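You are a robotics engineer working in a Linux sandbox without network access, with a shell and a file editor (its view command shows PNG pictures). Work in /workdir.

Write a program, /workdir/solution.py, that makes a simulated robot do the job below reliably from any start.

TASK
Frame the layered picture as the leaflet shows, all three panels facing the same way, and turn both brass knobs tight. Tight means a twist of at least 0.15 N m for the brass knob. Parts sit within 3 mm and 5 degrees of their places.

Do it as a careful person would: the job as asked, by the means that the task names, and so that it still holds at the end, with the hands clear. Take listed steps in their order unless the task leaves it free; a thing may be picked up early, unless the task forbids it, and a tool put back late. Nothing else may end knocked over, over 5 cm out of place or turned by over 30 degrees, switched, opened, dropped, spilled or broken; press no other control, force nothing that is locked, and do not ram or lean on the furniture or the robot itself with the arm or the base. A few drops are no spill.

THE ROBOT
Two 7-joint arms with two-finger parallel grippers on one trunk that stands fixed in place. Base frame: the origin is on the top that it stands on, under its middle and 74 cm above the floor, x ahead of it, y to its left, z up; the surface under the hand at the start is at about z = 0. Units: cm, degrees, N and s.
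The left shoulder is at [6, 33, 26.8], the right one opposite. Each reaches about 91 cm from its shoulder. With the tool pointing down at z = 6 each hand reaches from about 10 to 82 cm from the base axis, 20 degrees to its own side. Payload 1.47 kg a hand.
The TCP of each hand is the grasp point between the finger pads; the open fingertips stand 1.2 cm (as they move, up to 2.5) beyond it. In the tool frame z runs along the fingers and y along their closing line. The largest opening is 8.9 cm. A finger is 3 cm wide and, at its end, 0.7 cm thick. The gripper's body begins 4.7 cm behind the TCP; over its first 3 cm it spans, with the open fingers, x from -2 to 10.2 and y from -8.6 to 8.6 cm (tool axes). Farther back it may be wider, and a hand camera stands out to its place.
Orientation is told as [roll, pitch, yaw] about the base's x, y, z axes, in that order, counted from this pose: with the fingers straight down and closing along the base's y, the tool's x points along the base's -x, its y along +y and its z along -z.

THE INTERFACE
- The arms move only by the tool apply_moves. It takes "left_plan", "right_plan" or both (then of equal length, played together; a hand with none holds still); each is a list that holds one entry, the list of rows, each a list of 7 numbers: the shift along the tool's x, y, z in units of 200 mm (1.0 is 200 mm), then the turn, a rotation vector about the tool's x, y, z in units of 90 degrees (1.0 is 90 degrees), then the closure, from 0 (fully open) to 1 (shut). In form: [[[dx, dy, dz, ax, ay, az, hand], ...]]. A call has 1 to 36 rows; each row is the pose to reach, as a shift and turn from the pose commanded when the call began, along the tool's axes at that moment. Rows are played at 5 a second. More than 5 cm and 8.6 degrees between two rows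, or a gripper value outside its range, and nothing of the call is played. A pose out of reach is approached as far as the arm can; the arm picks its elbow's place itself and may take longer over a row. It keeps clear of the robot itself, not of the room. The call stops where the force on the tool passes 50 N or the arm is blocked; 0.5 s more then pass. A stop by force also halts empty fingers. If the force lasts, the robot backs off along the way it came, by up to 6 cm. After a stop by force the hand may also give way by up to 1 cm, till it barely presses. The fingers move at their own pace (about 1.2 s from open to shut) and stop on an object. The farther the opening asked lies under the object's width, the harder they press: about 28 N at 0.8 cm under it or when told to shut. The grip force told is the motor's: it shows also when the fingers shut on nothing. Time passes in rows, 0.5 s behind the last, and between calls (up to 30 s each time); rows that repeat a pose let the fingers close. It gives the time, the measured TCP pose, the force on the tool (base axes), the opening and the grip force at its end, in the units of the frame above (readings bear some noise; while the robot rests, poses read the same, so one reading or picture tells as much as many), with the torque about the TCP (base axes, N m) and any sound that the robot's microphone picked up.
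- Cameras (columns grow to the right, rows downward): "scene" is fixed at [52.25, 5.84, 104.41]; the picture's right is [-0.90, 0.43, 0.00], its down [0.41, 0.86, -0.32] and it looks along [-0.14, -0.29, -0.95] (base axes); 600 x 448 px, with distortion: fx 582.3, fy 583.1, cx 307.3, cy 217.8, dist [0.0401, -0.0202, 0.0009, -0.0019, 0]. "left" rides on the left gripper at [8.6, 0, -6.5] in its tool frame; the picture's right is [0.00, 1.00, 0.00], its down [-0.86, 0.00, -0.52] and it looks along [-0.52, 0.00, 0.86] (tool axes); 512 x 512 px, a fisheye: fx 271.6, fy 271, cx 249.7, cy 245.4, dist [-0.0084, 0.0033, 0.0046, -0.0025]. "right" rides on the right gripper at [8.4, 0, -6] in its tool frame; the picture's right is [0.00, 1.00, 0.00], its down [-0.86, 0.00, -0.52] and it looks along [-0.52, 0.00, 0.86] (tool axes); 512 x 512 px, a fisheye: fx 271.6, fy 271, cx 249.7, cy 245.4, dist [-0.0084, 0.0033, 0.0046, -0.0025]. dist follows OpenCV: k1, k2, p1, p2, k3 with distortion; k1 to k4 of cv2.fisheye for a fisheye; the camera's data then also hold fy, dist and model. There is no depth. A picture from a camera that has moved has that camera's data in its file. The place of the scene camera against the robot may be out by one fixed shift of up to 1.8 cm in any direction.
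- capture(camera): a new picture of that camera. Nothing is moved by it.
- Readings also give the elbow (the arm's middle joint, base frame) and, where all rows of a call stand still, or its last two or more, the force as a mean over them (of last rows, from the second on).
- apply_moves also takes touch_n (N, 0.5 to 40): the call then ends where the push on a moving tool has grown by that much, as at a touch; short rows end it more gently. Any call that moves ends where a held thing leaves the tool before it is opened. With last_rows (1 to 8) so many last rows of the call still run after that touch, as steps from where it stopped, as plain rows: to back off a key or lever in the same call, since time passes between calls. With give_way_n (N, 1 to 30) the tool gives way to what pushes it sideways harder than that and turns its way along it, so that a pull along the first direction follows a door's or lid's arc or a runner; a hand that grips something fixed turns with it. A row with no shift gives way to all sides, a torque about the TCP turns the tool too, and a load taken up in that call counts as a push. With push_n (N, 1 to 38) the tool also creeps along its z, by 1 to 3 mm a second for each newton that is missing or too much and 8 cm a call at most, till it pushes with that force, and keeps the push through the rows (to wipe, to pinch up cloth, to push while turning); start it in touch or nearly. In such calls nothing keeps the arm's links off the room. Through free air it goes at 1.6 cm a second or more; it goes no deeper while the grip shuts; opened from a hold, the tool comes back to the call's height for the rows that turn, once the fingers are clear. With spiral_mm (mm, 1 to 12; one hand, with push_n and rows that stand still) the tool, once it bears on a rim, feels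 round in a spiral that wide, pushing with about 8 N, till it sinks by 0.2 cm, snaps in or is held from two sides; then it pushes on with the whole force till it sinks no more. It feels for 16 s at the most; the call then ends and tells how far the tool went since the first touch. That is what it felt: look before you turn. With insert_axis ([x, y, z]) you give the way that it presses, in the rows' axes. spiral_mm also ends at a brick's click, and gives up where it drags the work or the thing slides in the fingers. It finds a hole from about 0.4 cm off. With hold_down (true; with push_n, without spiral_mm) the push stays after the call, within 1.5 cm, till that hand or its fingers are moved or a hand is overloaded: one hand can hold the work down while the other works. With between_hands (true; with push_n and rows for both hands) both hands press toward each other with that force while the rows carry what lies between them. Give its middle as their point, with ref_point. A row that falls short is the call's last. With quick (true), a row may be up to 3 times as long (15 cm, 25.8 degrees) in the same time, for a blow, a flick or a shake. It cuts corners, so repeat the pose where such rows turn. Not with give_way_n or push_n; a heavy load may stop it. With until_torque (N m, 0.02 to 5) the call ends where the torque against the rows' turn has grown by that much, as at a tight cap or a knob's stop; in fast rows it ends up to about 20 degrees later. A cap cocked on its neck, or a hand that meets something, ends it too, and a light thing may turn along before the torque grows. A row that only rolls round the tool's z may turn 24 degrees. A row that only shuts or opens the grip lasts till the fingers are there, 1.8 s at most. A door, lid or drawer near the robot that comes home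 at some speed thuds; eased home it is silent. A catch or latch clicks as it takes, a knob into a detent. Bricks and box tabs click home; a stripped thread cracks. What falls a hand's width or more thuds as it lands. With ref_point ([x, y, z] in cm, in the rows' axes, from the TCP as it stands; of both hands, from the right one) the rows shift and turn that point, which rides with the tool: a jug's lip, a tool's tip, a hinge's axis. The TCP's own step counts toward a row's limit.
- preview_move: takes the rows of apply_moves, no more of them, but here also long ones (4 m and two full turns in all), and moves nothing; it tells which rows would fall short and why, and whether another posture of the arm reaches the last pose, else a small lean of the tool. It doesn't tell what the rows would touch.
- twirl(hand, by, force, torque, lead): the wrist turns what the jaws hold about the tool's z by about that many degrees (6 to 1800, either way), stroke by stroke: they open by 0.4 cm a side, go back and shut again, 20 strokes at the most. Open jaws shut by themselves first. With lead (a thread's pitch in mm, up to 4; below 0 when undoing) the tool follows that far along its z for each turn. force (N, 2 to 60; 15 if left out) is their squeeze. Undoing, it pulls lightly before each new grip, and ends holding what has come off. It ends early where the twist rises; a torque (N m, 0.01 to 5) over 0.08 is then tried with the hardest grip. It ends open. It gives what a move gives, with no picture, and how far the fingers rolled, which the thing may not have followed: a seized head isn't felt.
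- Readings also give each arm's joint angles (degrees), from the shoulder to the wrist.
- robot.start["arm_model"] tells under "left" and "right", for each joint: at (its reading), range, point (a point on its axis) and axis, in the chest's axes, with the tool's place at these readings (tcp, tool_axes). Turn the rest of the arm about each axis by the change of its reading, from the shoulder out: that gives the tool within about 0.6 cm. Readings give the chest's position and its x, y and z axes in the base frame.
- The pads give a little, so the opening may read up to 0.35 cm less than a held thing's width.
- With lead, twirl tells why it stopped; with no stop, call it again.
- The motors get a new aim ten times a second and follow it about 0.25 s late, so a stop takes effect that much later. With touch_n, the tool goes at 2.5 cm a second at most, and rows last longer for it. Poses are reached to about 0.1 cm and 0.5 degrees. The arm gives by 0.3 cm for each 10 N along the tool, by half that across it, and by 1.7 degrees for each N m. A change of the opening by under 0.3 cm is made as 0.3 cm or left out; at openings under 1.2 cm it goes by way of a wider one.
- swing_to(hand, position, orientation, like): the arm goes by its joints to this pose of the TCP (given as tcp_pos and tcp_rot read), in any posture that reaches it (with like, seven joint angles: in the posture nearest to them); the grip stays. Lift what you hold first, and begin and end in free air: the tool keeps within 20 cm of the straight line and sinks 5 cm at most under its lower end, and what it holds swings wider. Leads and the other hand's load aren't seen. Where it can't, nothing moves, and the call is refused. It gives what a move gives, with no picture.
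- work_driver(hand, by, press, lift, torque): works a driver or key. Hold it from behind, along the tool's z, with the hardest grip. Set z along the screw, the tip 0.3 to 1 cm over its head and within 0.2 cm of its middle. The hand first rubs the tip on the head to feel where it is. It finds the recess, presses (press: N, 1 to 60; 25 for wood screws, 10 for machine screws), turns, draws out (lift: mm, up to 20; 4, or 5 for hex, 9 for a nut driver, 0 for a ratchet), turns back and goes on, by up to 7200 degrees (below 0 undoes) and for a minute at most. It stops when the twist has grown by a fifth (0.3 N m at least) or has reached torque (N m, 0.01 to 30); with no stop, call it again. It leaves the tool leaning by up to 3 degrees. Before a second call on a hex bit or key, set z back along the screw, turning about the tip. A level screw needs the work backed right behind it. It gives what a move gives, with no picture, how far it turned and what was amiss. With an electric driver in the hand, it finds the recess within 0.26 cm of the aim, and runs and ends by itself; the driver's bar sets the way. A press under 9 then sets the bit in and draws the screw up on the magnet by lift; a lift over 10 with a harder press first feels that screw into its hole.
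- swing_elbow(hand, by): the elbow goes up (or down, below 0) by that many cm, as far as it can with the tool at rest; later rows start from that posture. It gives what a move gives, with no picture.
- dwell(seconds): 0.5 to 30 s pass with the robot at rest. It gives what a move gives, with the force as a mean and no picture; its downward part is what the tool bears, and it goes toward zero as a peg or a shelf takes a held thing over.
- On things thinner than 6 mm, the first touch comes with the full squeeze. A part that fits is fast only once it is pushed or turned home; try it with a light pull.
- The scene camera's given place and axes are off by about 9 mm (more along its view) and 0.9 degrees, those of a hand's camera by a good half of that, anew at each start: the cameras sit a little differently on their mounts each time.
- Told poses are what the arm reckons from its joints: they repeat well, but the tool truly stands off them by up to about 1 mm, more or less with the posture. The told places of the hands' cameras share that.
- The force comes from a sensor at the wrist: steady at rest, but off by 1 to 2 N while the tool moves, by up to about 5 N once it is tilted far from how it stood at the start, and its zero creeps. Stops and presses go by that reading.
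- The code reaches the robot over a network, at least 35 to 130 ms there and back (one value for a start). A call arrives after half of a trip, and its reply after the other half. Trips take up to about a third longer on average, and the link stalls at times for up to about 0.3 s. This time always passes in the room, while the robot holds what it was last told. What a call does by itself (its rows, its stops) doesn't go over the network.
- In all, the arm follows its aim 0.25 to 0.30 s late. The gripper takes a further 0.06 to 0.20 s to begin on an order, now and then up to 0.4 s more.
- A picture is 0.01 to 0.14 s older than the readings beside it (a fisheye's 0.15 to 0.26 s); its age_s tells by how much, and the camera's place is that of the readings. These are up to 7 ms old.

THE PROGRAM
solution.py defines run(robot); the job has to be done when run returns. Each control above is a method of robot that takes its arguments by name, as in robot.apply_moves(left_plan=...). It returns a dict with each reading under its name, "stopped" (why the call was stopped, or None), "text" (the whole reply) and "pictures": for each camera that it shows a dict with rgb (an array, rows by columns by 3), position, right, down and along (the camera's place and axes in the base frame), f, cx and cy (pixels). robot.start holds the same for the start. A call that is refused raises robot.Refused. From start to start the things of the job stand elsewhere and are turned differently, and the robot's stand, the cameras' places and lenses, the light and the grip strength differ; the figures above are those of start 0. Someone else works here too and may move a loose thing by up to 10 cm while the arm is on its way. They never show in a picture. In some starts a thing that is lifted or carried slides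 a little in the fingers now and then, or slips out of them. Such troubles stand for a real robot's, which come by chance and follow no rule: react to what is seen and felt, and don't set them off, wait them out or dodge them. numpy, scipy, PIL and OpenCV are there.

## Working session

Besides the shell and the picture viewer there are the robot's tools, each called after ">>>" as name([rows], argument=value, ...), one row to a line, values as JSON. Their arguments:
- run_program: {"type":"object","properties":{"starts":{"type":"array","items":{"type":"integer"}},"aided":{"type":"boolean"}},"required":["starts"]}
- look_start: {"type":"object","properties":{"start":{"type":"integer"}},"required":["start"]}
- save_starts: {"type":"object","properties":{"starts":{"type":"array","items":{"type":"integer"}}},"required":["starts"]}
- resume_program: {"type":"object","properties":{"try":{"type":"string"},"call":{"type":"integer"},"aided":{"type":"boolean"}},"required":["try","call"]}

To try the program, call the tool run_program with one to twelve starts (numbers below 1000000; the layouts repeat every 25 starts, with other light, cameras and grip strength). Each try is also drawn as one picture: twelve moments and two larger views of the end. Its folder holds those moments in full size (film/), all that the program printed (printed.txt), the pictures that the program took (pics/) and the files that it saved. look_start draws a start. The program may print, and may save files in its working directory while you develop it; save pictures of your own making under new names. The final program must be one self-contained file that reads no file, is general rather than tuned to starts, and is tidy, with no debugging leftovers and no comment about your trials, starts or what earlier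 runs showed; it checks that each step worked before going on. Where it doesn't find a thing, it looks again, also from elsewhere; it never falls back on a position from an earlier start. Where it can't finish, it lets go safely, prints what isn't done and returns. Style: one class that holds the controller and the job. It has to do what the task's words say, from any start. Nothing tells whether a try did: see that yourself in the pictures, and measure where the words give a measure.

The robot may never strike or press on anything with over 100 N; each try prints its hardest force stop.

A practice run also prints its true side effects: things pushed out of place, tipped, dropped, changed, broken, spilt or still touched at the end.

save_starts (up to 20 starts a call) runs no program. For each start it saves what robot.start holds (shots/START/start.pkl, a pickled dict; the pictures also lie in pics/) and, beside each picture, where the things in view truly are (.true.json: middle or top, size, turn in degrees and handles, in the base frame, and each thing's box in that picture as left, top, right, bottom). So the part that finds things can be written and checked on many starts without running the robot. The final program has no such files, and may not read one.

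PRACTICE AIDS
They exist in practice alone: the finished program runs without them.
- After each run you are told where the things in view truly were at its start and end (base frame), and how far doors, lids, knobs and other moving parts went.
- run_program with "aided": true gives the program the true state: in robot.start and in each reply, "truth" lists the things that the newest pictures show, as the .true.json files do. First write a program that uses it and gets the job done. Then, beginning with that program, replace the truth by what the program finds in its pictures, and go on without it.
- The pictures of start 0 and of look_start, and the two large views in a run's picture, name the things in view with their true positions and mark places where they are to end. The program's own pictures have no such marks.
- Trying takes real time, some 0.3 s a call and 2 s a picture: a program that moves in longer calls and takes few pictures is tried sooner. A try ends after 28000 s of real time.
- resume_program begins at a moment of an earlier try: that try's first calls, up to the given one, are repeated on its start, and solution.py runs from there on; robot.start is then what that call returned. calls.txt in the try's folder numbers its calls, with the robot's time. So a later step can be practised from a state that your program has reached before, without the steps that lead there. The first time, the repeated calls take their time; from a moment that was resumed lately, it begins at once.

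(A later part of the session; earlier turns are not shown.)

```bash
cd /workdir && cat src/2_motion.py
```

```text
class PictureFramer:
    """The robot's controller and its job. A step that doesn't work raises a RuntimeError."""

    def __init__(self, robot):
        self.robot = robot
        self.reading = robot.start
        self.aim = {}
        self.closure = dict.fromkeys(HANDS, 0.0)
        self.parked = set()
        self.balked = {hand: [] for hand in HANDS}
        self.mount = {}
        self.calibrated = set()
        self.things = []
        self.wall = boxes()
        self.table = np.ones(GRID.shape[:2], bool)
        self.bare = ~self.table

    def all_of(self, *kinds):
        return [thing for thing in self.things if thing.kind in kinds]

    @property
    def plinth(self):
        return self.all_of('plinth')[0]

    def steps_left(self):
        return STEPS[sum(thing.done for thing in self.things):]

    def family(self, thing):
        """The thing and all that sits in it."""
        return [thing] + [other for other in self.things if other.base is thing]

    def others(self, things):
        return [other for other in self.things if not any(other is thing for thing in things)]

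    def relocate(self, thing, pose):
        change = pose @ inverse(thing.pose)
        for member in self.family(thing)[1:]:
            member.pose = change @ member.pose
        thing.pose = pose

    # ------------------------------------------------------------ moving

    def tool(self, hand):
        axes = Rotation.from_euler('xyz', self.reading[hand + '_tcp_rot'], degrees=True).as_matrix()
        return make_pose(self.reading[hand + '_tcp_pos'], axes) @ TOOL_DOWN

    def commanded(self, hand):
        """The pose that the tool was last told to take; it rests a little off it."""
        return self.aim.setdefault(hand, self.tool(hand))

    def width(self, hand):
        return self.reading[hand + '_grip_width']

    def joints(self, hand):
        return np.array(self.reading[hand + '_joint angles'], float)

    def held(self, hand):
        return [thing for thing in self.things if thing.hand == hand]

    def hand_solid(self, hand):
        """The gripper and what it holds, in the tool frame."""
        return np.vstack([gripper_boxes(self.width(hand))] + [
            place_boxes(thing.hold, SHAPES[thing.kind].solid) for thing in self.held(hand)])

    def arm_solid(self, hand):
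        return np.vstack([column_boxes(hand), arm_boxes(hand, self.joints(hand)),
                          place_boxes(self.tool(hand), self.hand_solid(hand))])

    def obstacles(self, hand, ignore=()):
        things = [solid_of(thing) for thing in self.others([*ignore, *self.held(hand)])]
        return np.vstack([TRUNK, self.wall, keep_out(OTHER[hand], 14.5)] + things)

    def note(self, reply):
        """Takes in a reply's readings. True if the call ran to its end."""
        self.reading = reply
        for hand in HANDS:
            distance, angle = apart(self.commanded(hand), self.tool(hand))
            if reply['stopped'] or distance > 0.45 or angle > 2:
                del self.aim[hand]
        for hand in HANDS:
            for thing in self.held(hand):
                thing.pose = self.tool(hand) @ thing.hold
                if self.width(hand) < 0.6 * thing.grasp.width:
                    thing.hand, thing.pose = None, shift(z=-lowest(solid_of(thing))) @ thing.pose
                    raise RuntimeError(f'the {thing.kind} slipped out of the fingers')
        return not reply['stopped']

    def play(self, hand, path, **options):
        """Plays a row for each pose of the path. True if nothing stopped it."""
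        for first in range(0, len(path), 36):
            start, poses = self.commanded(hand), path[first:first + 36]
            rows = [(step_between(start, pose) / ROW_UNITS).tolist() + [self.closure[hand]] for pose in poses]
            self.aim[hand] = poses[-1]
            if not self.note(self.robot.apply_moves(**{hand + '_plan': [rows]}, **options)):
                return False
        return True

    def glide(self, hand, *poses, pace=3.5, **options):
        """Moves in straight lines through the poses, by `pace` cm a row. True if nothing stopped it."""
        path, last = [], self.commanded(hand)
        for pose in poses:
            step = step_between(last, pose)
            count = int(max(np.linalg.norm(step[:3]), np.linalg.norm(step[3:]) / 2.3) / pace) + 1
            path += [last @ twist(step * k / count) for k in range(1, count + 1)]
            last = pose
        return self.play(hand, path, **options)

    def move(self, hand, *poses, **options):
        """Glides through free air."""
        if not self.glide(hand, *poses, **options) or apart(self.tool(hand), poses[-1])[0] > 0.6:
            self.balked[hand].append(poses[-1])
            raise RuntimeError(f'the {hand} hand did not get through: {self.reading["stopped"] or "out of reach"}')

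    def hover(self, hand, tool, point):
        """Comes down to the pose, and corrects the aim till the point (in the tool frame) is right
        over its place: the joints stick a little."""
        self.glide(hand, shift(z=0.4) @ tool, tool, pace=0.4)
        for _ in range(4):
            miss = (place(tool, point) - place(self.tool(hand), point))[:2]
            if np.abs(miss).max() < 0.035:
                break
            self.glide(hand, shift(*(0.7 * miss)) @ self.commanded(hand))

    def grip(self, hand, opening):
        closure = float(1 - opening / FULL_OPENING)
        if closure != self.closure[hand]:
            self.closure[hand] = closure
            self.play(hand, [self.commanded(hand)])

    def swing(self, hand, joints):
        """Goes to the posture by the joints; in halves if that is far from straight, or is refused."""
        postures = np.linspace(self.joints(hand), joints, 3)
        tools = link_poses(hand, postures)[3]
        first, middle, last = tools[:, :3, 3]
        if np.linalg.norm(middle - (first + last) / 2) < 12 and middle[2] > min(first[2], last[2]) - 2:
            angles = Rotation.from_matrix((tools[2] @ TOOL_DOWN)[:3, :3]).as_euler('xyz', degrees=True)
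            try:
                reply = self.robot.swing_to(hand=hand, position=last.tolist(), orientation=angles.tolist(),
                                            like=joints.tolist())
                self.aim[hand] = tools[2]
                if self.note(reply):
                    return
                raise RuntimeError(f'the {hand} arm was stopped: {self.reading["stopped"]}')
            except self.robot.Refused:
                if np.ptp(postures, axis=0).max() < 12:
                    raise
        self.swing(hand, postures[1])
        self.swing(hand, joints)

    def travel(self, hand, joints):
        """Takes the arm to the posture, clear of everything."""
        self.park(OTHER[hand])
        self.parked.discard(hand)
        self.take_route(hand, joints)

    def take_route(self, hand, joints):
        for refusals in range(5):
            route = next(itertools.islice(self.routes(hand, joints), 2 * refusals, None), None)
            if route is None:
                break
            with contextlib.suppress(self.robot.Refused):
                for posture, straight in route:
                    tool = link_poses(hand, posture)[3]
                    if not straight:
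                        self.swing(hand, posture)
                    elif not self.glide(hand, tool):
                        raise RuntimeError(f'the {hand} arm was stopped: {self.reading["stopped"]}')
                    if apart(self.tool(hand), tool)[0] > 0.6:
                        break
                else:
                    return
        self.balked[hand].append(link_poses(hand, joints)[3])
        raise RuntimeError(f'no free way was found for the {hand} arm')

    def park(self, hand):
        """Folds the arm up, away from the work."""
        if hand in self.parked:
            return
        tools = np.array([self.ready_pose(hand, 28, azimuth, 40) for azimuth in range(-120, 121, 10)])
        costs, postures = self.postures(hand, [tools], self.hand_solid(hand), self.obstacles(hand), 2.5)
        work = np.array([thing.pose[:3, 3] for thing in self.others(self.all_of('leaflet'))] + [SHOULDER[OTHER[hand]]])
        costs -= np.linalg.norm(tools[:, None, :2, 3] - work[:, :2], axis=2).min(1).clip(0, 38) / 10
        costs += np.abs(postures - self.joints(hand))[:, 0] / 500
        if costs.min() == np.inf:
            raise RuntimeError(f'there is no room to fold the {hand} arm up')
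        self.take_route(hand, postures[costs.argmin()])
        self.parked.add(hand)

    @staticmethod
    def ready_pose(hand, radius, azimuth, height, spin=0):
        """A pose with the tool pointing down, at a distance and a bearing from the shoulder."""
        return flat_pose(*SHOULDER[hand][:2], height, azimuth) @ flat_pose(radius, 0, 0, 180 + spin) @ TOOL_DOWN

    # ------------------------------------------------------------ planning

    def postures(self, hand, stages, gripper, obstacles, margin):
        """For tool poses that run through the stages, the cost (infinite if it can't be done)
        and the posture at the last stage. Poses like those that the arm has balked at cost more."""
        count = len(stages[0])
        gripper = np.broadcast_to(gripper, (count,) + gripper.shape[-2:])
        gaps = np.full(count, 4.0)
        for tools in stages + [(a + b) / 2 for a, b in zip(stages, stages[1:])]:
            free = gaps > margin
            solid = place_boxes(tools[free], gripper[free])
            gaps[free] = np.min([gaps[free], clearance(solid, obstacles, margin + 1), lowest(solid)], 0)
        index, joints = all_postures(hand, stages[0][gaps > margin], 8)
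        index, cost = np.nonzero(gaps > margin)[0][index], strain(joints)
        order = np.lexsort((cost, index))
        rank = np.arange(len(order)) - np.searchsorted(index[order], index[order])
        costs, postures = np.full(count, np.inf), np.zeros((count, 7))
        for batch in (order[rank < 2], order[(rank >= 2) & (rank % 2 == 0)]):
            batch = batch[cost[batch] + 1 < costs[index[batch]]]
            which, posture, total = index[batch], joints[batch], cost[batch]
            for tools in stages:
                posture, reached = follow(hand, posture, tools[which])
                arm = arm_boxes(hand, posture)
                room = np.min([clearance(arm, obstacles) - 1, lowest(arm) - 1,
                               self_clearance(hand, posture, gripper[which])], 0)
                total = np.maximum(total, strain(posture) + 2 * ramp(room, 2.5, 0))
                which, posture, total = (v[reached & (room > 0)] for v in (which, posture, total))
            for k in np.argsort(-total):
                if total[k] < costs[which[k]]:
                    costs[which[k]], postures[which[k]] = total[k], posture[k]
        for pose in self.balked[hand]:
            costs += 3 * ramp(np.abs((np.array(stages) - pose) * (20, 20, 20, 1)).max((2, 3)).min(0), 12, 2)
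        return costs + ramp(gaps, margin + 0.7, margin), postures

    def routes(self, hand, goal):
        """Clear routes to the posture, the shortest first: straight up, by the joints, straight down.
        A route is a list of postures, each with whether the tool goes there in a straight line."""
        start, gripper = self.joints(hand), self.hand_solid(hand)
        obstacles = np.vstack([self.obstacles(hand), grown(self.arm_solid(OTHER[hand]), 1)])

        def room(postures, leeway=1.5):
            solid = np.concatenate([arm_boxes(hand, postures), place_boxes(link_poses(hand, postures)[3], gripper)], 1)
            return solid[..., :3], np.min([clearance(solid, obstacles, 3), lowest(solid) - 3,
                                           self_clearance(hand, postures, gripper) + leeway], 0)

        ends, end_room = room(np.array([start, goal]))

        def clear(first, last, leeway=1.5):
            places, gaps = room(np.linspace(first, last, int(np.abs(last - first).max() / 3) + 3)[1:], leeway)
            gone = np.linalg.norm(places[:, None] - ends, axis=3).max(2)
            return np.all(gaps > np.minimum(2.5, (np.minimum(end_room * 0.8, end_room - 0.1) + 0.06 * gone).min(1)))

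        def lifts(posture):
            found = [posture]
            while len(found) < 7:
                higher, reached = follow(hand, found[-1][None], shift(z=5) @ link_poses(hand, found[-1])[3])
                if not reached[0] or not clear(found[-1], higher[0], 2.8):
                    break
                found.append(higher[0])
            return found

        def length(*postures):
            return np.linalg.norm(np.diff(postures, axis=0) * (1, 1, 1, 1, 0.6, 0.6, 0.4), axis=1).sum()

        def join(out, back):
            postures = out + back[::-1]
            return ([(out[0], True)] * (out[0] is not start) + [(posture, False) for posture in postures[1:]]
                    + [(goal, True)] * (back[0] is not goal))

        trees = [[[posture] for posture in lifts(end)] for end in (start, goal)]
        for out, back in sorted(itertools.product(*trees), key=lambda pair: length(start, *pair[0], *pair[1], goal)):
            if clear(out[-1], back[-1]):
                yield join(out, back)
        # Detours grow at random from both ends till they meet.
        chance = np.random.default_rng(0)
        for side, spread in zip(itertools.cycle((1, -1)), np.linspace(8, 35, 1200)):
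            own, other = trees[::side]
            root, target = (tree[chance.integers(len(tree))][-1] for tree in (own, other))
            via = root + chance.uniform(0, 0.6) * (target - root) + chance.normal(0, spread, 7)
            if joint_room(via).min() > 5 and room(via[None])[1][0] > 2.9:
                branches = sorted(own, key=lambda branch: length(*branch) / 2 + length(branch[-1], via))[:3]
                branch = next((branch for branch in branches if clear(branch[-1], via)), None)
                if branch:
                    own.append(branch + [via])
                    facing = min(other, key=lambda branch: length(branch[-1], via))
                    if clear(via, facing[-1]):
                        yield join(*(own[-1], facing)[::side])

    def ways(self, thing, spot, hand, grasps, margin=0.12):
        """For each grasp that can do it, the best way to take the thing from the spot or set it there."""
        if not grasps or np.linalg.norm(spot_pose(spot, spot.poses[0])[:3, 3] - SHOULDER[hand]) > 100:
            return []
        tools = np.array([spot_pose(spot, pose) @ grasp.pose for pose in spot.poses for grasp in grasps])
        gripper = np.array([grasp.solid for grasp in grasps] * len(spot.poses))
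        costs, postures = self.postures(hand, [tools, *way_out(tools, spot.depth)], gripper,
                                        self.obstacles(hand, [thing]), margin)
        middles = np.repeat([middle_of(new_thing(thing.kind, spot_pose(spot, pose))) for pose in spot.poses], len(grasps), 0)
        costs += 0.15 * np.abs(np.cross(middles - (tools @ (0, 0, PAD_MIDDLE, 1))[:, :3], tools[:, :3, 1])[:, 2])
        costs = costs.reshape(len(spot.poses), -1) + spot.costs[:, None]
        return [Record(cost=costs[k, g] + grasp.cost / 2, hand=hand, grasp=grasp, spot=spot, pose=spot.poses[k],
                       drop=spot.drops[k], joints=postures[k * len(grasps) + g])
                for g, (grasp, k) in enumerate(zip(grasps, costs.argmin(0))) if costs[k, g] < np.inf]

    def transfers(self, thing, source, targets, grasps):
        """For each target that can be reached, the cheapest pair of ways that takes the thing there."""
        found = {}
        for hand in HANDS:
            effort = 0.7 * (hand in self.parked) + 1.0 * (hand not in self.calibrated)
            picks = sorted(self.ways(thing, source, hand, grasps), key=lambda way: way.cost)[:200]
            picks = {id(way.grasp): way for way in picks}
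            for k, target in enumerate(targets):
                for put in self.ways(thing, target, hand, [way.grasp for way in picks.values()]):
                    pick = picks[id(put.grasp)]
                    doubt = sum(2 * ramp(np.dot(apart(grasp.pose, put.grasp.pose), (10, 1)), 30, 0)
                                for grasp in thing.failed)
                    transfer = Record(cost=effort + pick.cost + put.cost + doubt, pick=pick, put=put)
                    if k not in found or transfer.cost < found[k].cost:
                        found[k] = transfer
        return sorted(found.values(), key=lambda transfer: transfer.cost)

    def plan(self, thing):
        """The transfer that takes the thing to its goal, or else to a rest from which it can go on."""
        grasps, source, goals = GRASPS[thing.kind], self.source(thing), self.goals(thing.kind)
        exact = [grasp for grasp in grasps if grasp.exact]
        options = self.transfers(thing, source, goals, exact)[:1]
        if not options or options[0].cost > 6:
            for transfer in self.transfers(thing, source, self.rests(thing), grasps)[:8]:
                onward = self.transfers(thing, transfer.put.spot, goals, exact)
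                transfer.cost += 2.5 + (onward[0].cost if onward else 20)
                options.append(transfer)
        return cheapest(options, f'no way was found to take hold of the {thing.kind}')
```

```bash
cd /workdir && cat src/5_skills.py
```

```text
    # ------------------------------------------------------------ handling a part

    def examine(self, thing):
        """Looks at a thing from close by and fits its pose. False if it isn't there."""
        points, before = corners(solid_of(thing)).reshape(-1, 3), [other.pose for other in self.things]
        points = points[points[:, 2] >= np.median(points[:, 2])]
        looks = self.look_round(points, 15 if thing.kind == 'knob' else 19, [thing])
        views = [next(looks)]
        while True:
            views.append(next(looks))
            if thing.base:
                self.fit(thing.base, views, slack=FLAT)
            if in_rack(thing):
                fit = [self.fit_in_rack(panel, views) for panel in self.family(thing.base)[1:] + [thing]][-1]
            elif thing.base:
                fit = self.best_fit(thing, self.lookalikes(thing), views, (5, 3, 2, 1.5))
            else:
                slack = FLAT if thing.kind in ('plinth', 'rack') else LOOSE
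                fit = self.best_fit(thing, self.lookalikes(thing), views, (10, 7, 5, 3, 2, 1.5), slack)
            sure = (self.face(thing, views) > 1 if thing.kind in PANELS else
                    thing.pose[2, 2] > 0.985 if thing.kind == 'knob' else thing.kind != 'post' or fit.lead > 4)
            if fit.match < 0.3 or sure and fit.match > 0.5 or len(views) == 4:
                break
        if fit.match < 0.38:
            for other, pose in zip(self.things, before):
                other.pose = pose
            return False
        if thing.kind == 'knob' and sure:
            self.best_fit(thing, [shift(*thing.pose[:3, 3])], views, (3, 2, 1.5), (1, 1, 1, 0.01, 0.01, 0.01))
        return True

    def fit_in_rack(self, panel, views):
        """Fits a panel that stands in a slot, where it can only lean a little."""
        self.face(panel, views)
        return self.best_fit(panel, slot_of(panel) @ turn('x', np.array([0, -3, 3])), views, (4, 3, 2, 1.5), SLOTTED)

    @staticmethod
    def lookalikes(thing):
        """The poses that a distant view may have taken for each other."""
        if thing.kind == 'post':
            return [thing.pose, thing.pose @ flat_pose(0.4, 0, 0, 180)]
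        if thing.kind == 'knob':
            axes = [Z, -Z] + [pose[:3, 0] for pose in SPINS[::2]]
            return [thing.pose] + [pose_along(thing.pose[:3, 3], axis, X) for axis in axes]
        return [thing.pose]

    def face(self, panel, views):
        """Turns the panel's pose round if its paint is seen on the other side. Gives how sure that is."""
        xs = np.linspace(-8, 8, 17)
        points, vote = place(panel.pose, np.column_stack([xs, 0 * xs, panel_top(panel.kind, xs) - 1.6])), 0.0
        for view in views:
            camera = self.camera(view)
            pixels, sight = project(view.lens, camera, points), camera[:3, 3] - points
            screens = np.vstack([view.robot] + [solid_of(thing) for thing in self.others([panel])])
            seen = (sample(view.inside, pixels) > 0) & ~hidden(points, camera[:3, 3], grown(screens, 0.2))
            facing = -unit(sight) @ panel.pose[:3, 1]
            weight = seen * np.sign(facing) * ramp(np.abs(facing), 0.15, 0.5) * 20 / np.linalg.norm(sight, axis=1)
            vote += weight @ (sample(self.material(view, [panel.kind]), pixels) / 255 - 0.3)
        if vote < -0.5:
            panel.pose = panel.pose @ turn('z', 180)
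        return abs(vote)

    def reach_for(self, thing, way):
        """Brings the open fingers round the thing. Gives the pose that it will have once they shut."""
        hand, grasp = way.hand, way.grasp
        self.calibrate(hand)
        self.grip(hand, grasp.opening)
        self.travel(hand, way.joints)
        if not self.refresh(thing.base or thing, self.snap(hand)):
            raise RuntimeError(f'the {thing.kind} is no longer where it was')
        pose = spot_pose(way.spot, way.pose)
        entry = pose @ grasp.pose
        if in_rack(thing):
            # The hand leans to pass a taller neighbour, and rights itself before it grips.
            entry = shift(*(0.7 * (thing.pose @ grasp.pose - entry) @ (0, 0, PAD_MIDDLE, 1))[:3]) @ entry
            pose = slot_of(thing) @ turn('x', np.clip(step_between(slot_of(thing), pose)[3], -2, 2))
        near, far = way_out(entry, way.spot.depth)
        self.move(hand, far)
        self.glide(hand, near, entry, pose @ grasp.pose, pace=0.5, touch_n=5)
        if apart(self.tool(hand), pose @ grasp.pose)[0] > 0.3:
            thing.failed.append(grasp)
            self.glide(hand, far)
            raise RuntimeError(f'the fingers met something on their way to the {thing.kind}')
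        return pose

    def pick(self, thing, way):
        hand, grasp = way.hand, way.grasp
        pose = self.reach_for(thing, way)
        near, far = way_out(self.commanded(hand), way.spot.depth)
        self.grip(hand, 0)
        if abs(self.width(hand) - grasp.width + 0.03) > 0.35:
            thing.failed.append(grasp)
            self.grip(hand, min(max(self.width(hand) + 1, grasp.opening), FULL_OPENING))
            self.glide(hand, near, far)
            raise RuntimeError(f'the {thing.kind} was not grasped')
        thing.hand, thing.grasp, thing.misses = hand, grasp, 0
        thing.hold = inverse(self.tool(hand)) @ pose
        if not self.glide(hand, near, pace=0.4, touch_n=15):
            thing.failed.append(grasp)
            self.glide(hand, pose @ grasp.pose, pace=0.2, touch_n=18)
            self.let_go(thing)
            self.glide(hand, near, far)
            raise RuntimeError(f'the {thing.kind} does not come free')
        thing.base = None
        self.move(hand, far, pace=2)

    def ways_for_held(self, thing, spots):
        """The ways to the spots for a thing as it now sits in the fingers."""
        grasp = Record(**{**vars(thing.grasp), 'pose': inverse(thing.hold)})
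        return [way for spot in spots for way in self.ways(thing, spot, thing.hand, [grasp], -0.05)]

    def line_up(self, thing, way):
        """Brings the held thing over its place, by what the camera shows of both. Gives the tool's
        pose for that place."""
        self.travel(way.hand, way.joints)
        for _ in range(2):
            view = self.snap(way.hand)
            seen = self.refresh(thing, view)
            distance, angle = apart(way.grasp.pose, inverse(thing.hold))
            if not seen or distance > (0.22 if thing.kind in (*PANELS, 'knob') and way.spot.final else 0.7) or angle > 4:
                raise RuntimeError(f'the {thing.kind} has slid in the fingers')
            if way.spot.base and not self.refresh(way.spot.base, view):
                self.locate(way.spot.base)
                raise RuntimeError(f'the {way.spot.base.kind} has been moved')
            tool = spot_pose(way.spot, way.pose) @ inverse(thing.hold)
            self.move(way.hand, way_out(tool, way.spot.depth - way.drop)[0], pace=1.5)
        return tool

    def level_out(self, panel):
        """Presses a held panel's lower edge on a level surface, which turns it straight in the fingers
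        and shows how deep it sits in them."""
        hand, plinth = panel.hand, self.plinth
        ledges = [flat_pose(0, y, PLINTH_TOP, yaw) for y in (-3.4, 3.4) for yaw in (0, 180)]
        bare = [flat_pose(x, y, 0, yaw) for x, y in self.bare_places(panel) for yaw in range(0, 360, 45)]
        way = cheapest(self.ways_for_held(panel, [new_spot(plinth, ledges, POST_HEIGHT)])
                       or self.ways_for_held(panel, [new_spot(None, [pose], 4) for pose in bare]),
                       f'there is no room to set the {panel.kind} straight')
        self.travel(hand, way.joints)
        pose = spot_pose(way.spot, way.pose)
        self.glide(hand, shift(z=1.5) @ pose @ way.grasp.pose, pace=0.5, touch_n=12)
        if not self.glide(hand, shift(z=-1.5) @ pose @ way.grasp.pose, pace=0.12, touch_n=14):
            panel.hold, panel.pose = inverse(self.tool(hand)) @ pose, pose
            self.refresh(panel, self.snap(hand))
        self.move(hand, way_out(self.tool(hand), way.spot.depth)[1], pace=2)

    def put(self, thing, way):
        hand, spot = way.hand, way.spot
        tool = self.line_up(thing, way)
        if thing.kind in PANELS and spot.final:
            tool = self.thread_in(thing, tool, spot.depth - way.drop)
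        elif spot.depth:
            tool = self.feel_in(thing, tool, spot)
        if thing.kind == 'knob' and spot.final:
            thing.hand, thing.base = None, spot.base
            self.glide(hand, shift(z=-0.1) @ self.commanded(hand))
            return self.tighten(thing, way)
        push = 10 if thing.kind == 'post' and spot.depth else 5
        if self.glide(hand, shift(z=0.5) @ tool, pace=0.3, touch_n=push):
            self.glide(hand, shift(z=-0.5) @ tool, pace=0.12, touch_n=push - 1)
        if spot.depth and self.tool(hand)[2, 3] > tool[2, 3] + 0.4:
            self.move(hand, *way_out(tool, spot.depth - way.drop), pace=1)
            raise RuntimeError(f'the {thing.kind} stuck on its way in')
        self.let_go(thing)
        thing.base = spot.base
        if spot.depth:
            thing.pose = shift(z=-way.drop) @ spot_pose(spot, way.pose)
        self.move(hand, *way_out(self.commanded(hand), spot.depth - way.drop))

    def thread_in(self, panel, tool, depth):
        """Enters a panel into its grooves corner first: the lower corner goes in with room to spare
        and nudges its post outward, which makes room for the other. Gives the tool's pose for the
        panel's place."""
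        hand, side = panel.hand, np.sign(place(inverse(panel.hold), HAND_CAMERA)[0])
        near, far = ((0, 0), (0, 0), (0, 1), (0, -1), (1, 1), (-1, -1))[panel.misses % 6]
        pose = tool @ panel.hold @ flat_pose(0, 0.08 * (near + far), 0, 0.5 * side * (near - far))
        corner = shift(z=depth) @ pose @ shift(side * PANEL_HALF)
        path = [corner @ shift(side * x, 0, z) @ turn('y', side * tilt) @ shift(-side * PANEL_HALF) @ inverse(panel.hold)
                for x, z, tilt in ((-0.25, 0.4, 5), (-0.25, -0.8, 5), (0.25, -0.8, 4.5), (0.25, -0.8, 0), (0, -1, 0))]
        self.move(hand, path[0], pace=1)
        if not self.glide(hand, *path[1:], pace=0.12, touch_n=2.5):
            self.move(hand, shift(z=3) @ self.tool(hand), pace=0.5)
            raise RuntimeError(f'the {panel.kind} missed its grooves')
        return pose @ inverse(panel.hold)

    def let_go(self, thing):
        hand, thing.hand = thing.hand, None
        self.grip(hand, thing.grasp.opening)

    def feel_in(self, thing, tool, spot):
        """Lowers the held thing till it has entered its seat; where it lands on the rim, it is
        tried again a little aside. Gives the tool's pose for the place that was found."""
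        hand = thing.hand
        foot, push, stride, entered = {'post': (-TENON, 8, 0.12, 0.5), 'rail': (0, 4, 0.15, 0.5),
                                       'knob': (KNOB_BASE, 3, 0.3, 0.14)}.get(thing.kind, (0, 4, 0.15, 0.5))
        for hop in sorted(itertools.product(range(-2, 3), repeat=2), key=np.linalg.norm)[:13]:
            rim = shift(*(spot.base.pose[:2, :2] @ hop * stride), spot.depth) @ tool
            self.hover(hand, shift(z=0.3) @ rim, place(thing.hold, foot * Z))
            self.glide(hand, shift(z=-1.1) @ self.commanded(hand), pace=0.12, touch_n=push)
            if self.tool(hand)[2, 3] < rim[2, 3] - entered:
                return shift(z=tool[2, 3] - self.commanded(hand)[2, 3]) @ self.commanded(hand)
            self.glide(hand, shift(z=0.5) @ self.commanded(hand))
        self.move(hand, shift(z=4) @ rim)
        raise RuntimeError(f'the {thing.kind} does not go into its place')

    def tighten(self, knob, way):
        """Turns the knob, which sits on its stud between the fingers, till it is tight."""
        hand, start, roll = way.hand, self.commanded(way.hand), self.joints(way.hand)[6]
        home = self.seat(knob) @ way.grasp.pose
        for spin in (0, 0, 0, 50, -50, 100, -100):
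            self.note(self.robot.twirl(hand=hand, by=1800, force=20, torque=TIGHT_NM, lead=THREAD_MM))
            knob.tight = 'rose to the torque' in (self.reading['stopped'] or '')
            self.aim[hand], self.closure[hand] = self.tool(hand), None
            self.grip(hand, way.grasp.opening)
            if knob.tight:
                knob.pose = shift(*knob.pose[:2, 3], self.seat(knob)[2, 3])
                break
            centre = np.r_[knob.pose[:2, 3], max(self.tool(hand)[2, 3], home[2, 3])]
            back = self.tool(hand) @ turn('z', (SENSE[hand][6] * (roll - self.joints(hand)[6]) + spin) / 2)
            self.glide(hand, back, make_pose(centre, start[:3, :3]) @ turn('z', spin))
        self.move(hand, shift(z=6) @ self.commanded(hand))

    # ------------------------------------------------------------ the job

    def seat(self, thing):
        """The nearest of the poses in which a part is to end."""
        poses = [spot_pose(goal, pose) for goal in self.goals(thing.kind)
                 for pose, drop in zip(goal.poses, goal.drops) if not drop]
        seat = min(poses, key=lambda pose: np.dot(apart(pose, thing.pose), (10, 1)))
        return pose_along(seat[:3, 3], Z, thing.pose[:3, 0]) if thing.kind == 'knob' else seat

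    def advance(self, thing):
        """Looks how things stand with a part and takes the step that comes next."""
        if thing.hand:
            return self.put(thing, self.second_way(thing))
        self.locate(thing)
        seat = self.seat(thing)
        distance, angle = apart(seat, thing.pose)
        if distance < 0.28 and angle < 4 and (thing.tight or thing.kind != 'knob'):
            thing.pose = seat @ twist(np.clip(step_between(seat, thing.pose), -PLAY, PLAY))
            thing.done, thing.base = True, self.plinth
        elif thing.kind == 'knob' and distance < 1.2:
            ways = [way for hand in HANDS for way in self.ways(thing, self.source(thing), hand, GRASPS['knob'][:1], -0.2)]
            way = cheapest(ways, 'the knob cannot be reached')
            self.reach_for(thing, way)
            self.tighten(thing, way)
        else:
            transfer = self.plan(thing)
            self.pick(thing, transfer.pick)
            self.put(thing, transfer.put)

    def second_way(self, thing):
        """Where to take a part that is still held after a step went wrong: to its goal once more,
        or to a rest, to be grasped anew."""
        thing.misses += 1
        if thing.kind in PANELS:
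            self.level_out(thing)
        hopeful = thing.grasp.exact and thing.misses <= {'knob': 0, 'post': 2, 'rail': 2}.get(thing.kind, 5)
        return cheapest(hopeful and self.ways_for_held(thing, self.goals(thing.kind))
                        or self.ways_for_held(thing, self.rests(thing)), f'there is no place for the {thing.kind}')

    def install(self, kind):
        """Brings one part of this kind to its place; after a step that went wrong it looks again."""
        thing = None
        for _ in range(14):
            try:
                thing = thing or self.next_of(kind)
                self.advance(thing)
                if thing.done:
                    return
            except (RuntimeError, self.robot.Refused) as trouble:
                print(f'Trying again: {trouble}.')
        raise RuntimeError(f'the {kind} could not be brought to its place')

    def stand_back(self):
        """Sets down what is still held and takes the hands away from the work."""
        for hand in HANDS:
            for thing in self.held(hand):
                with contextlib.suppress(RuntimeError, self.robot.Refused):
                    self.travel(hand, cheapest(self.ways_for_held(thing, self.rests(thing)), 'no room').joints)
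                with contextlib.suppress(RuntimeError, self.robot.Refused):
                    self.glide(hand, shift(z=-self.tool(hand)[2, 3]) @ self.tool(hand), pace=0.4, touch_n=4)
                thing.hand = None
                self.grip(hand, thing.grasp.opening)
                self.glide(hand, shift(z=10) @ self.tool(hand))
        for hand in HANDS if self.all_of('plinth') else ():
            with contextlib.suppress(RuntimeError, self.robot.Refused):
                self.park(hand)

    def run(self):
        try:
            self.survey()
            for kind in self.steps_left():
                self.install(kind)
            print('The picture is framed and both knobs are tight.')
        except (RuntimeError, self.robot.Refused) as trouble:
            print(f'Stopping: {trouble}. Not in place yet: {", ".join(self.steps_left())}.')
        self.stand_back()


def run(robot):
    PictureFramer(robot).run()
```

```bash
cd /workdir && sed -n 350,415p src/1_base.py; cat src/4_job.py
```

```text
    for (i, j), s, t in itertools.product(((2, 0), (2, 1), (0, 1)), (1, -1), (1, -1)):
        first, second, along = s * np.eye(3)[i], t * np.eye(3)[j], np.eye(3)[3 - i - j] * half
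        if skip is None or max(first @ skip, second @ skip) < 0.5:
            middle = centre + (first + second) * half
            rows.append(edge(middle - along, middle + along, first, second, outline,
                             top if top and first[2] > 0 else crease, min(spacing, along.sum() / 2)))
    return np.vstack(rows)


def hole_edges(rim, normal, contrast, spacing=0.4, weight=2.0):
    """The edges of a hole whose rim runs anticlockwise about the normal."""
    rim = np.array(rim, float)
    return np.vstack([edge(a, b, normal, np.cross(normal, unit(b - a)), contrast, contrast, spacing, weight)
                      for a, b in zip(rim, np.roll(rim, -1, 0))])


def circle(x, z, radius, count=10):
    angles = np.arange(count) * 2 * np.pi / count
    radius = radius / np.cos(np.pi / count)
    return np.column_stack([x + radius * np.cos(angles), radius * np.sin(angles), np.full(count, z)])


def plinth_shape():
    body = (-12.5, 12.5, -4.25, 4.25, 0, PLINTH_TOP)
    rim = np.array([(0.635, 1.535, 0), (-0.635, 1.535, 0), (-0.635, -1.535, 0), (0.635, -1.535, 0)])
    sockets = [hole_edges(rim + (x, 0, PLINTH_TOP), Z, PALE) for x in (SOCKET, -SOCKET)]
    return Record(solid=boxes(body), edges=np.vstack([box_edges(body, PALE, NONE, 1, -Z, PALE)] + sockets))


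def post_shape():
    tenon = (-0.6, 0.6, -1.5, 1.5, -TENON, 0)
    walls = [-2.3, -1.75, -1.05, -0.35, 0.35, 1.05, 1.75, 2.3]
    rows = [box_edges((-0.8, 1.2, -2.3, 2.3, 0, POST_HEIGHT), BLACK, NONE, skip=X),
            box_edges(tenon, ANY, NONE, skip=Z)]
    for k, y in enumerate(walls):
        side, outer = (Y if k % 2 else -Y), k in (0, 7)
        rows.append(edge((1.2, y, 0), (1.2, y, POST_HEIGHT), X, side, BLACK, NONE) if outer else
                    edge((1.2, y, 0), (1.2, y, POST_HEIGHT), X, side, NONE, ANY, 1.5, 0.4))
        for z, end in ((0, -Z), (POST_HEIGHT, Z)) if k < 7 else ():
            x = 0.6 if k % 2 else 1.2
            rows.append(edge((x, y, z), (x, walls[k + 1], z), end, X, BLACK, NONE))
    ribs = [(0.5, 1.2, walls[k], walls[k + 1], 0, POST_HEIGHT) for k in (0, 2, 4, 6)]
    return Record(edges=np.vstack(rows), solid=boxes(
        (-0.8, 0.6, -2.3, 2.3, 0, POST_HEIGHT), tenon, (-0.2, 0.2, -0.2, 0.2, POST_HEIGHT, STUD_TOP), *ribs))


def rail_shape():
    body = (-11.3, 11.3, -2.3, 2.3, -RAIL_HEIGHT / 2, RAIL_HEIGHT / 2)
    holes = [hole_edges(circle(x, s * RAIL_HEIGHT / 2, 0.4)[::s], s * Z, PALE)
             for x in (SOCKET, -SOCKET) for s in (1, -1)]
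    return Record(solid=boxes(body), edges=np.vstack([box_edges(body, BLACK, NONE, 1)] + holes))


def panel_shape(name, paint):
    """A panel stands on its origin, with the painted face toward -y."""
    xs = np.linspace(-PANEL_HALF, PANEL_HALF, 25)
    rim = [(-PANEL_HALF, 0)] + list(zip(xs, panel_top(name, xs))) + [(PANEL_HALF, 0), (-PANEL_HALF, 0)]
    rows = []
    for (x0, z0), (x1, z1) in zip(rim, rim[1:]):
        out = unit(np.array([z0 - z1, 0, x1 - x0]))
        rows += [edge((x0, -0.2, z0), (x1, -0.2, z1), -Y, out, WOOD if out[2] > 0.5 else ANY, paint),
                 edge((x0, 0.2, z0), (x1, 0.2, z1), Y, out, *((WOOD, BLACK) if out[2] > 0.5 else (BRASS, NONE)))]
    for x, end in ((PANEL_HALF, X), (-PANEL_HALF, -X)):
        for z, face in ((panel_top(name, x), Z), (0, -Z)):
            rows.append(edge((x, -0.1, z), (x, 0.1, z), face, end, BRASS, PALE, 0.07, 20))
    stride = 24 if name == 'sky' else 3
    # ------------------------------------------------------------ the survey

    def survey(self):
        """Looks the table over from high up and finds the things on it."""
        for hand in ('left', 'right'):
            self.move(hand, shift(z=42 - self.tool(hand)[2, 3]) @ self.tool(hand))
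        views = []
        for spin in (0, 30, -30):
            views += self.overview(self.swing, spin)
            if self.map_table(views):
                return
        raise RuntimeError('the plinth and the leaflet were not both found')

    def overview(self, go, spin):
        """Gives views of the whole table, with the hands turned by `spin`; `go` takes an arm to a posture."""
        for hand, *stop in SURVEY:
            tools = self.ready_pose(hand, *stop)[None] @ turn('z', spin)
            (cost,), (posture,) = self.postures(hand, [tools], self.hand_solid(hand), self.obstacles(hand), 1)
            if cost < np.inf:
                go(hand, posture)
                yield self.snap(hand)

    def map_table(self, views):
        """Finds the table and the things in the views. False if the leaflet or the plinth is missing."""
        self.things = []
        if not self.find('leaflet', views):
            return False
        self.find_table(views)
        if not self.find('plinth', views):
            return False
        self.fit(self.plinth, views, (10, 6, 4, 3, 2, 1.5), FLAT, HANDS)
        self.calibrated = {'right'}
        for kind in ('rack', 'sky', 'hills', 'meadow', 'board', 'rail', 'post', 'post', 'knob', 'knob'):
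            self.find(kind, views)
        for panel in self.all_of(*PANELS):
            self.face(panel, views)
        self.calibrated = set()
        return True

    def find_again(self, thing, views):
        """Looks in the views for a thing that has left its place. True if it was found."""
        known, self.things = self.things, self.others(self.family(thing))
        found = self.find(thing.kind, views)
        self.things = known
        if found:
            turns = (0, 180) if thing.kind in ('plinth', 'rack') else (0,)
            self.relocate(thing, min(found.pose @ turn('z', turns), key=lambda pose: apart(pose, thing.pose)[1]))
            thing.base = found.base
        return found is not None

    def search(self, thing):
        """Looks for a thing that isn't where it was thought to be: round that place, then all over
        the table, then round each of the other things."""
        def round_about(other, count):
            return itertools.islice(self.look_round(middle_of(other) * (1, 1, 0) + circle(0, 2, 10), 32), count)

        nearby, views = round_about(thing, 4), []
        for more in (itertools.islice(nearby, 2), nearby, self.overview(self.travel, 20),
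                     *(round_about(other, 3) for other in self.all_of('board', 'plinth', 'rack'))):
            views += more
            if self.find_again(thing, views):
                return
        raise RuntimeError(f'the {thing.kind} was not found')

    def locate(self, thing):
        """Makes sure where the thing is."""
        for _ in range(3):
            if self.examine(thing):
                return
            self.search(thing.base if thing.base and not self.examine(thing.base) else thing)
        raise RuntimeError(f'the {thing.kind} could not be made out')

    def next_of(self, kind):
        """A thing of this kind that isn't in the frame yet; one that lies comes before one that stands."""
        if all(thing.done for thing in self.all_of(kind)):
            landmark = self.next_of('rack') if kind in PANELS else (self.all_of('board') or [self.plinth])[0]
            missing = new_thing(kind, landmark.pose)
            self.search(missing)
            self.things.append(missing)
        return min((thing for thing in self.all_of(kind) if not thing.done), key=lambda thing: thing.pose[2, 2])

    def calibrate(self, hand):
        """Finds how the hand's camera sits on its mount, from views of the plinth."""
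        if hand in self.calibrated:
            return
        self.calibrated.add(hand)
        for _ in range(3):
            mount = self.mount[hand]
            looks = self.look_round(corners(solid_of(self.plinth))[0, 1::2], 22, [self.plinth], [hand], 2.0)
            if self.fit(self.plinth, list(itertools.islice(looks, 4)), (10, 6, 4, 3, 2, 1.5), FLAT, (hand,)).match > 0.5:
                return
            self.mount[hand] = mount
            self.search(self.plinth)
        self.calibrated.remove(hand)
        raise RuntimeError(f'the {hand} camera could not be calibrated')

    # ------------------------------------------------------------ places

    def goals(self, kind):
        """The places in the frame that are open to a part of this kind."""
        plinth, top = self.plinth, PLINTH_TOP + POST_HEIGHT
        if kind == 'rail':
            poses = [flat_pose(0, 0, top + RAIL_HEIGHT / 2, yaw) for yaw in (0, 180)]
            return [new_spot(plinth, poses, STUD_TOP - POST_HEIGHT, final=True)]
        if kind in PANELS:
            groove = shift(0, (PANELS.index(kind) - 1) * GROOVE_PITCH, PLINTH_TOP)
            spots = [new_spot(plinth, [turn('z', yaw) @ groove], POST_HEIGHT, (0, 1, 2, 4), final=True)
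                     for yaw in (0, 180)]
            return [spot for spot in spots if all(apart(spot_pose(spot, spot.poses[0]), panel.pose)[1] < 90
                                                  for panel in self.all_of(*PANELS) if panel.done)]
        if kind == 'post':
            spots = [new_spot(plinth, [turn('z', yaw) @ shift(-SOCKET, 0, PLINTH_TOP)], TENON, final=True)
                     for yaw in (0, 180)]
        else:
            spots = [new_spot(plinth, shift(x, 0, top + RAIL_HEIGHT - KNOB_BASE) @ SPINS, 1.0, final=True)
                     for x in (SOCKET, -SOCKET)]
        return [spot for spot in spots if all(apart(spot_pose(spot, spot.poses[0]), twin.pose)[0] > 5
                                              for twin in self.all_of(kind) if twin.done)]

    def rests(self, thing):
        """The places where a part may be put down to be grasped anew."""
        if thing.kind in PANELS:
            return [new_spot(rack, [slot], RACK_TOP - RACK_FLOOR)
                    for rack in self.all_of('rack') for slot in self.free_slots(rack)]
        places = [flat_pose(x, y, 0, yaw) for x, y in self.bare_places(thing) for yaw in range(0, 360, 45)]
        if thing.kind == 'rail':
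            return [new_spot(None, [pose @ shift(z=RAIL_HEIGHT / 2)]) for pose in places]
        if thing.kind == 'knob':
            return [knob_spot(pose, tilt) for pose in places[::8] for tilt in (0, 90)]
        return [new_spot(goal.base, [goal.poses[0] @ turn('z', 180)], TENON) for goal in self.goals('post')] + [
            new_spot(None, [pose @ shift(z=1) @ turn('y', side) @ shift(-0.2, 0, -POST_HEIGHT / 2)])
            for pose in places for side in (90, -90)]

    def bare_places(self, thing):
        """Places on the bare table, near the plinth, with room for the thing and the hand."""
        bare = self.bare & ~self.footprint(np.vstack([TRUNK] + [solid_of(t) for t in self.others([thing])]), 0)
        room = cv2.distanceTransform(bare.astype(np.uint8), cv2.DIST_L2, 5) * CELL
        needed = np.linalg.norm(corners(solid_of(thing)) - middle_of(thing), axis=-1).max()
        reach = np.min([np.abs(np.linalg.norm(GRID - SHOULDER[hand][:2], axis=-1) - 45) for hand in HANDS], 0)
        away = np.linalg.norm(GRID - self.plinth.pose[:2, 3], axis=-1)
        score = np.where(room > needed, np.minimum(room, needed + 8) - np.maximum(reach - 15, 0) - away / 10, -np.inf)
        places = []
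        while len(places) < 2 and score.max() > -np.inf:
            places.append(GRID[np.unravel_index(score.argmax(), score.shape)].astype(float))
            score[np.linalg.norm(GRID - places[-1], axis=-1) < 15] = -np.inf
        return places

    def source(self, thing):
        """The place where the thing is now."""
        if thing.kind == 'knob':
            thing.pose = pose_along(thing.pose[:3, 3], thing.pose[:3, 2], Z)
            return new_spot(thing, SPINS)
        if in_rack(thing):
            slot = inverse(thing.base.pose) @ slot_of(thing)
            leans = np.array([0, -3, 3, -6, 6, -8, 8])
            return new_spot(thing.base, slot @ turn('x', leans), RACK_TOP - RACK_FLOOR, costs=np.abs(leans) / 7)
        return new_spot(thing, [np.eye(4)], TENON if thing.kind == 'post' and thing.pose[2, 2] > 0.9 else 0)
```

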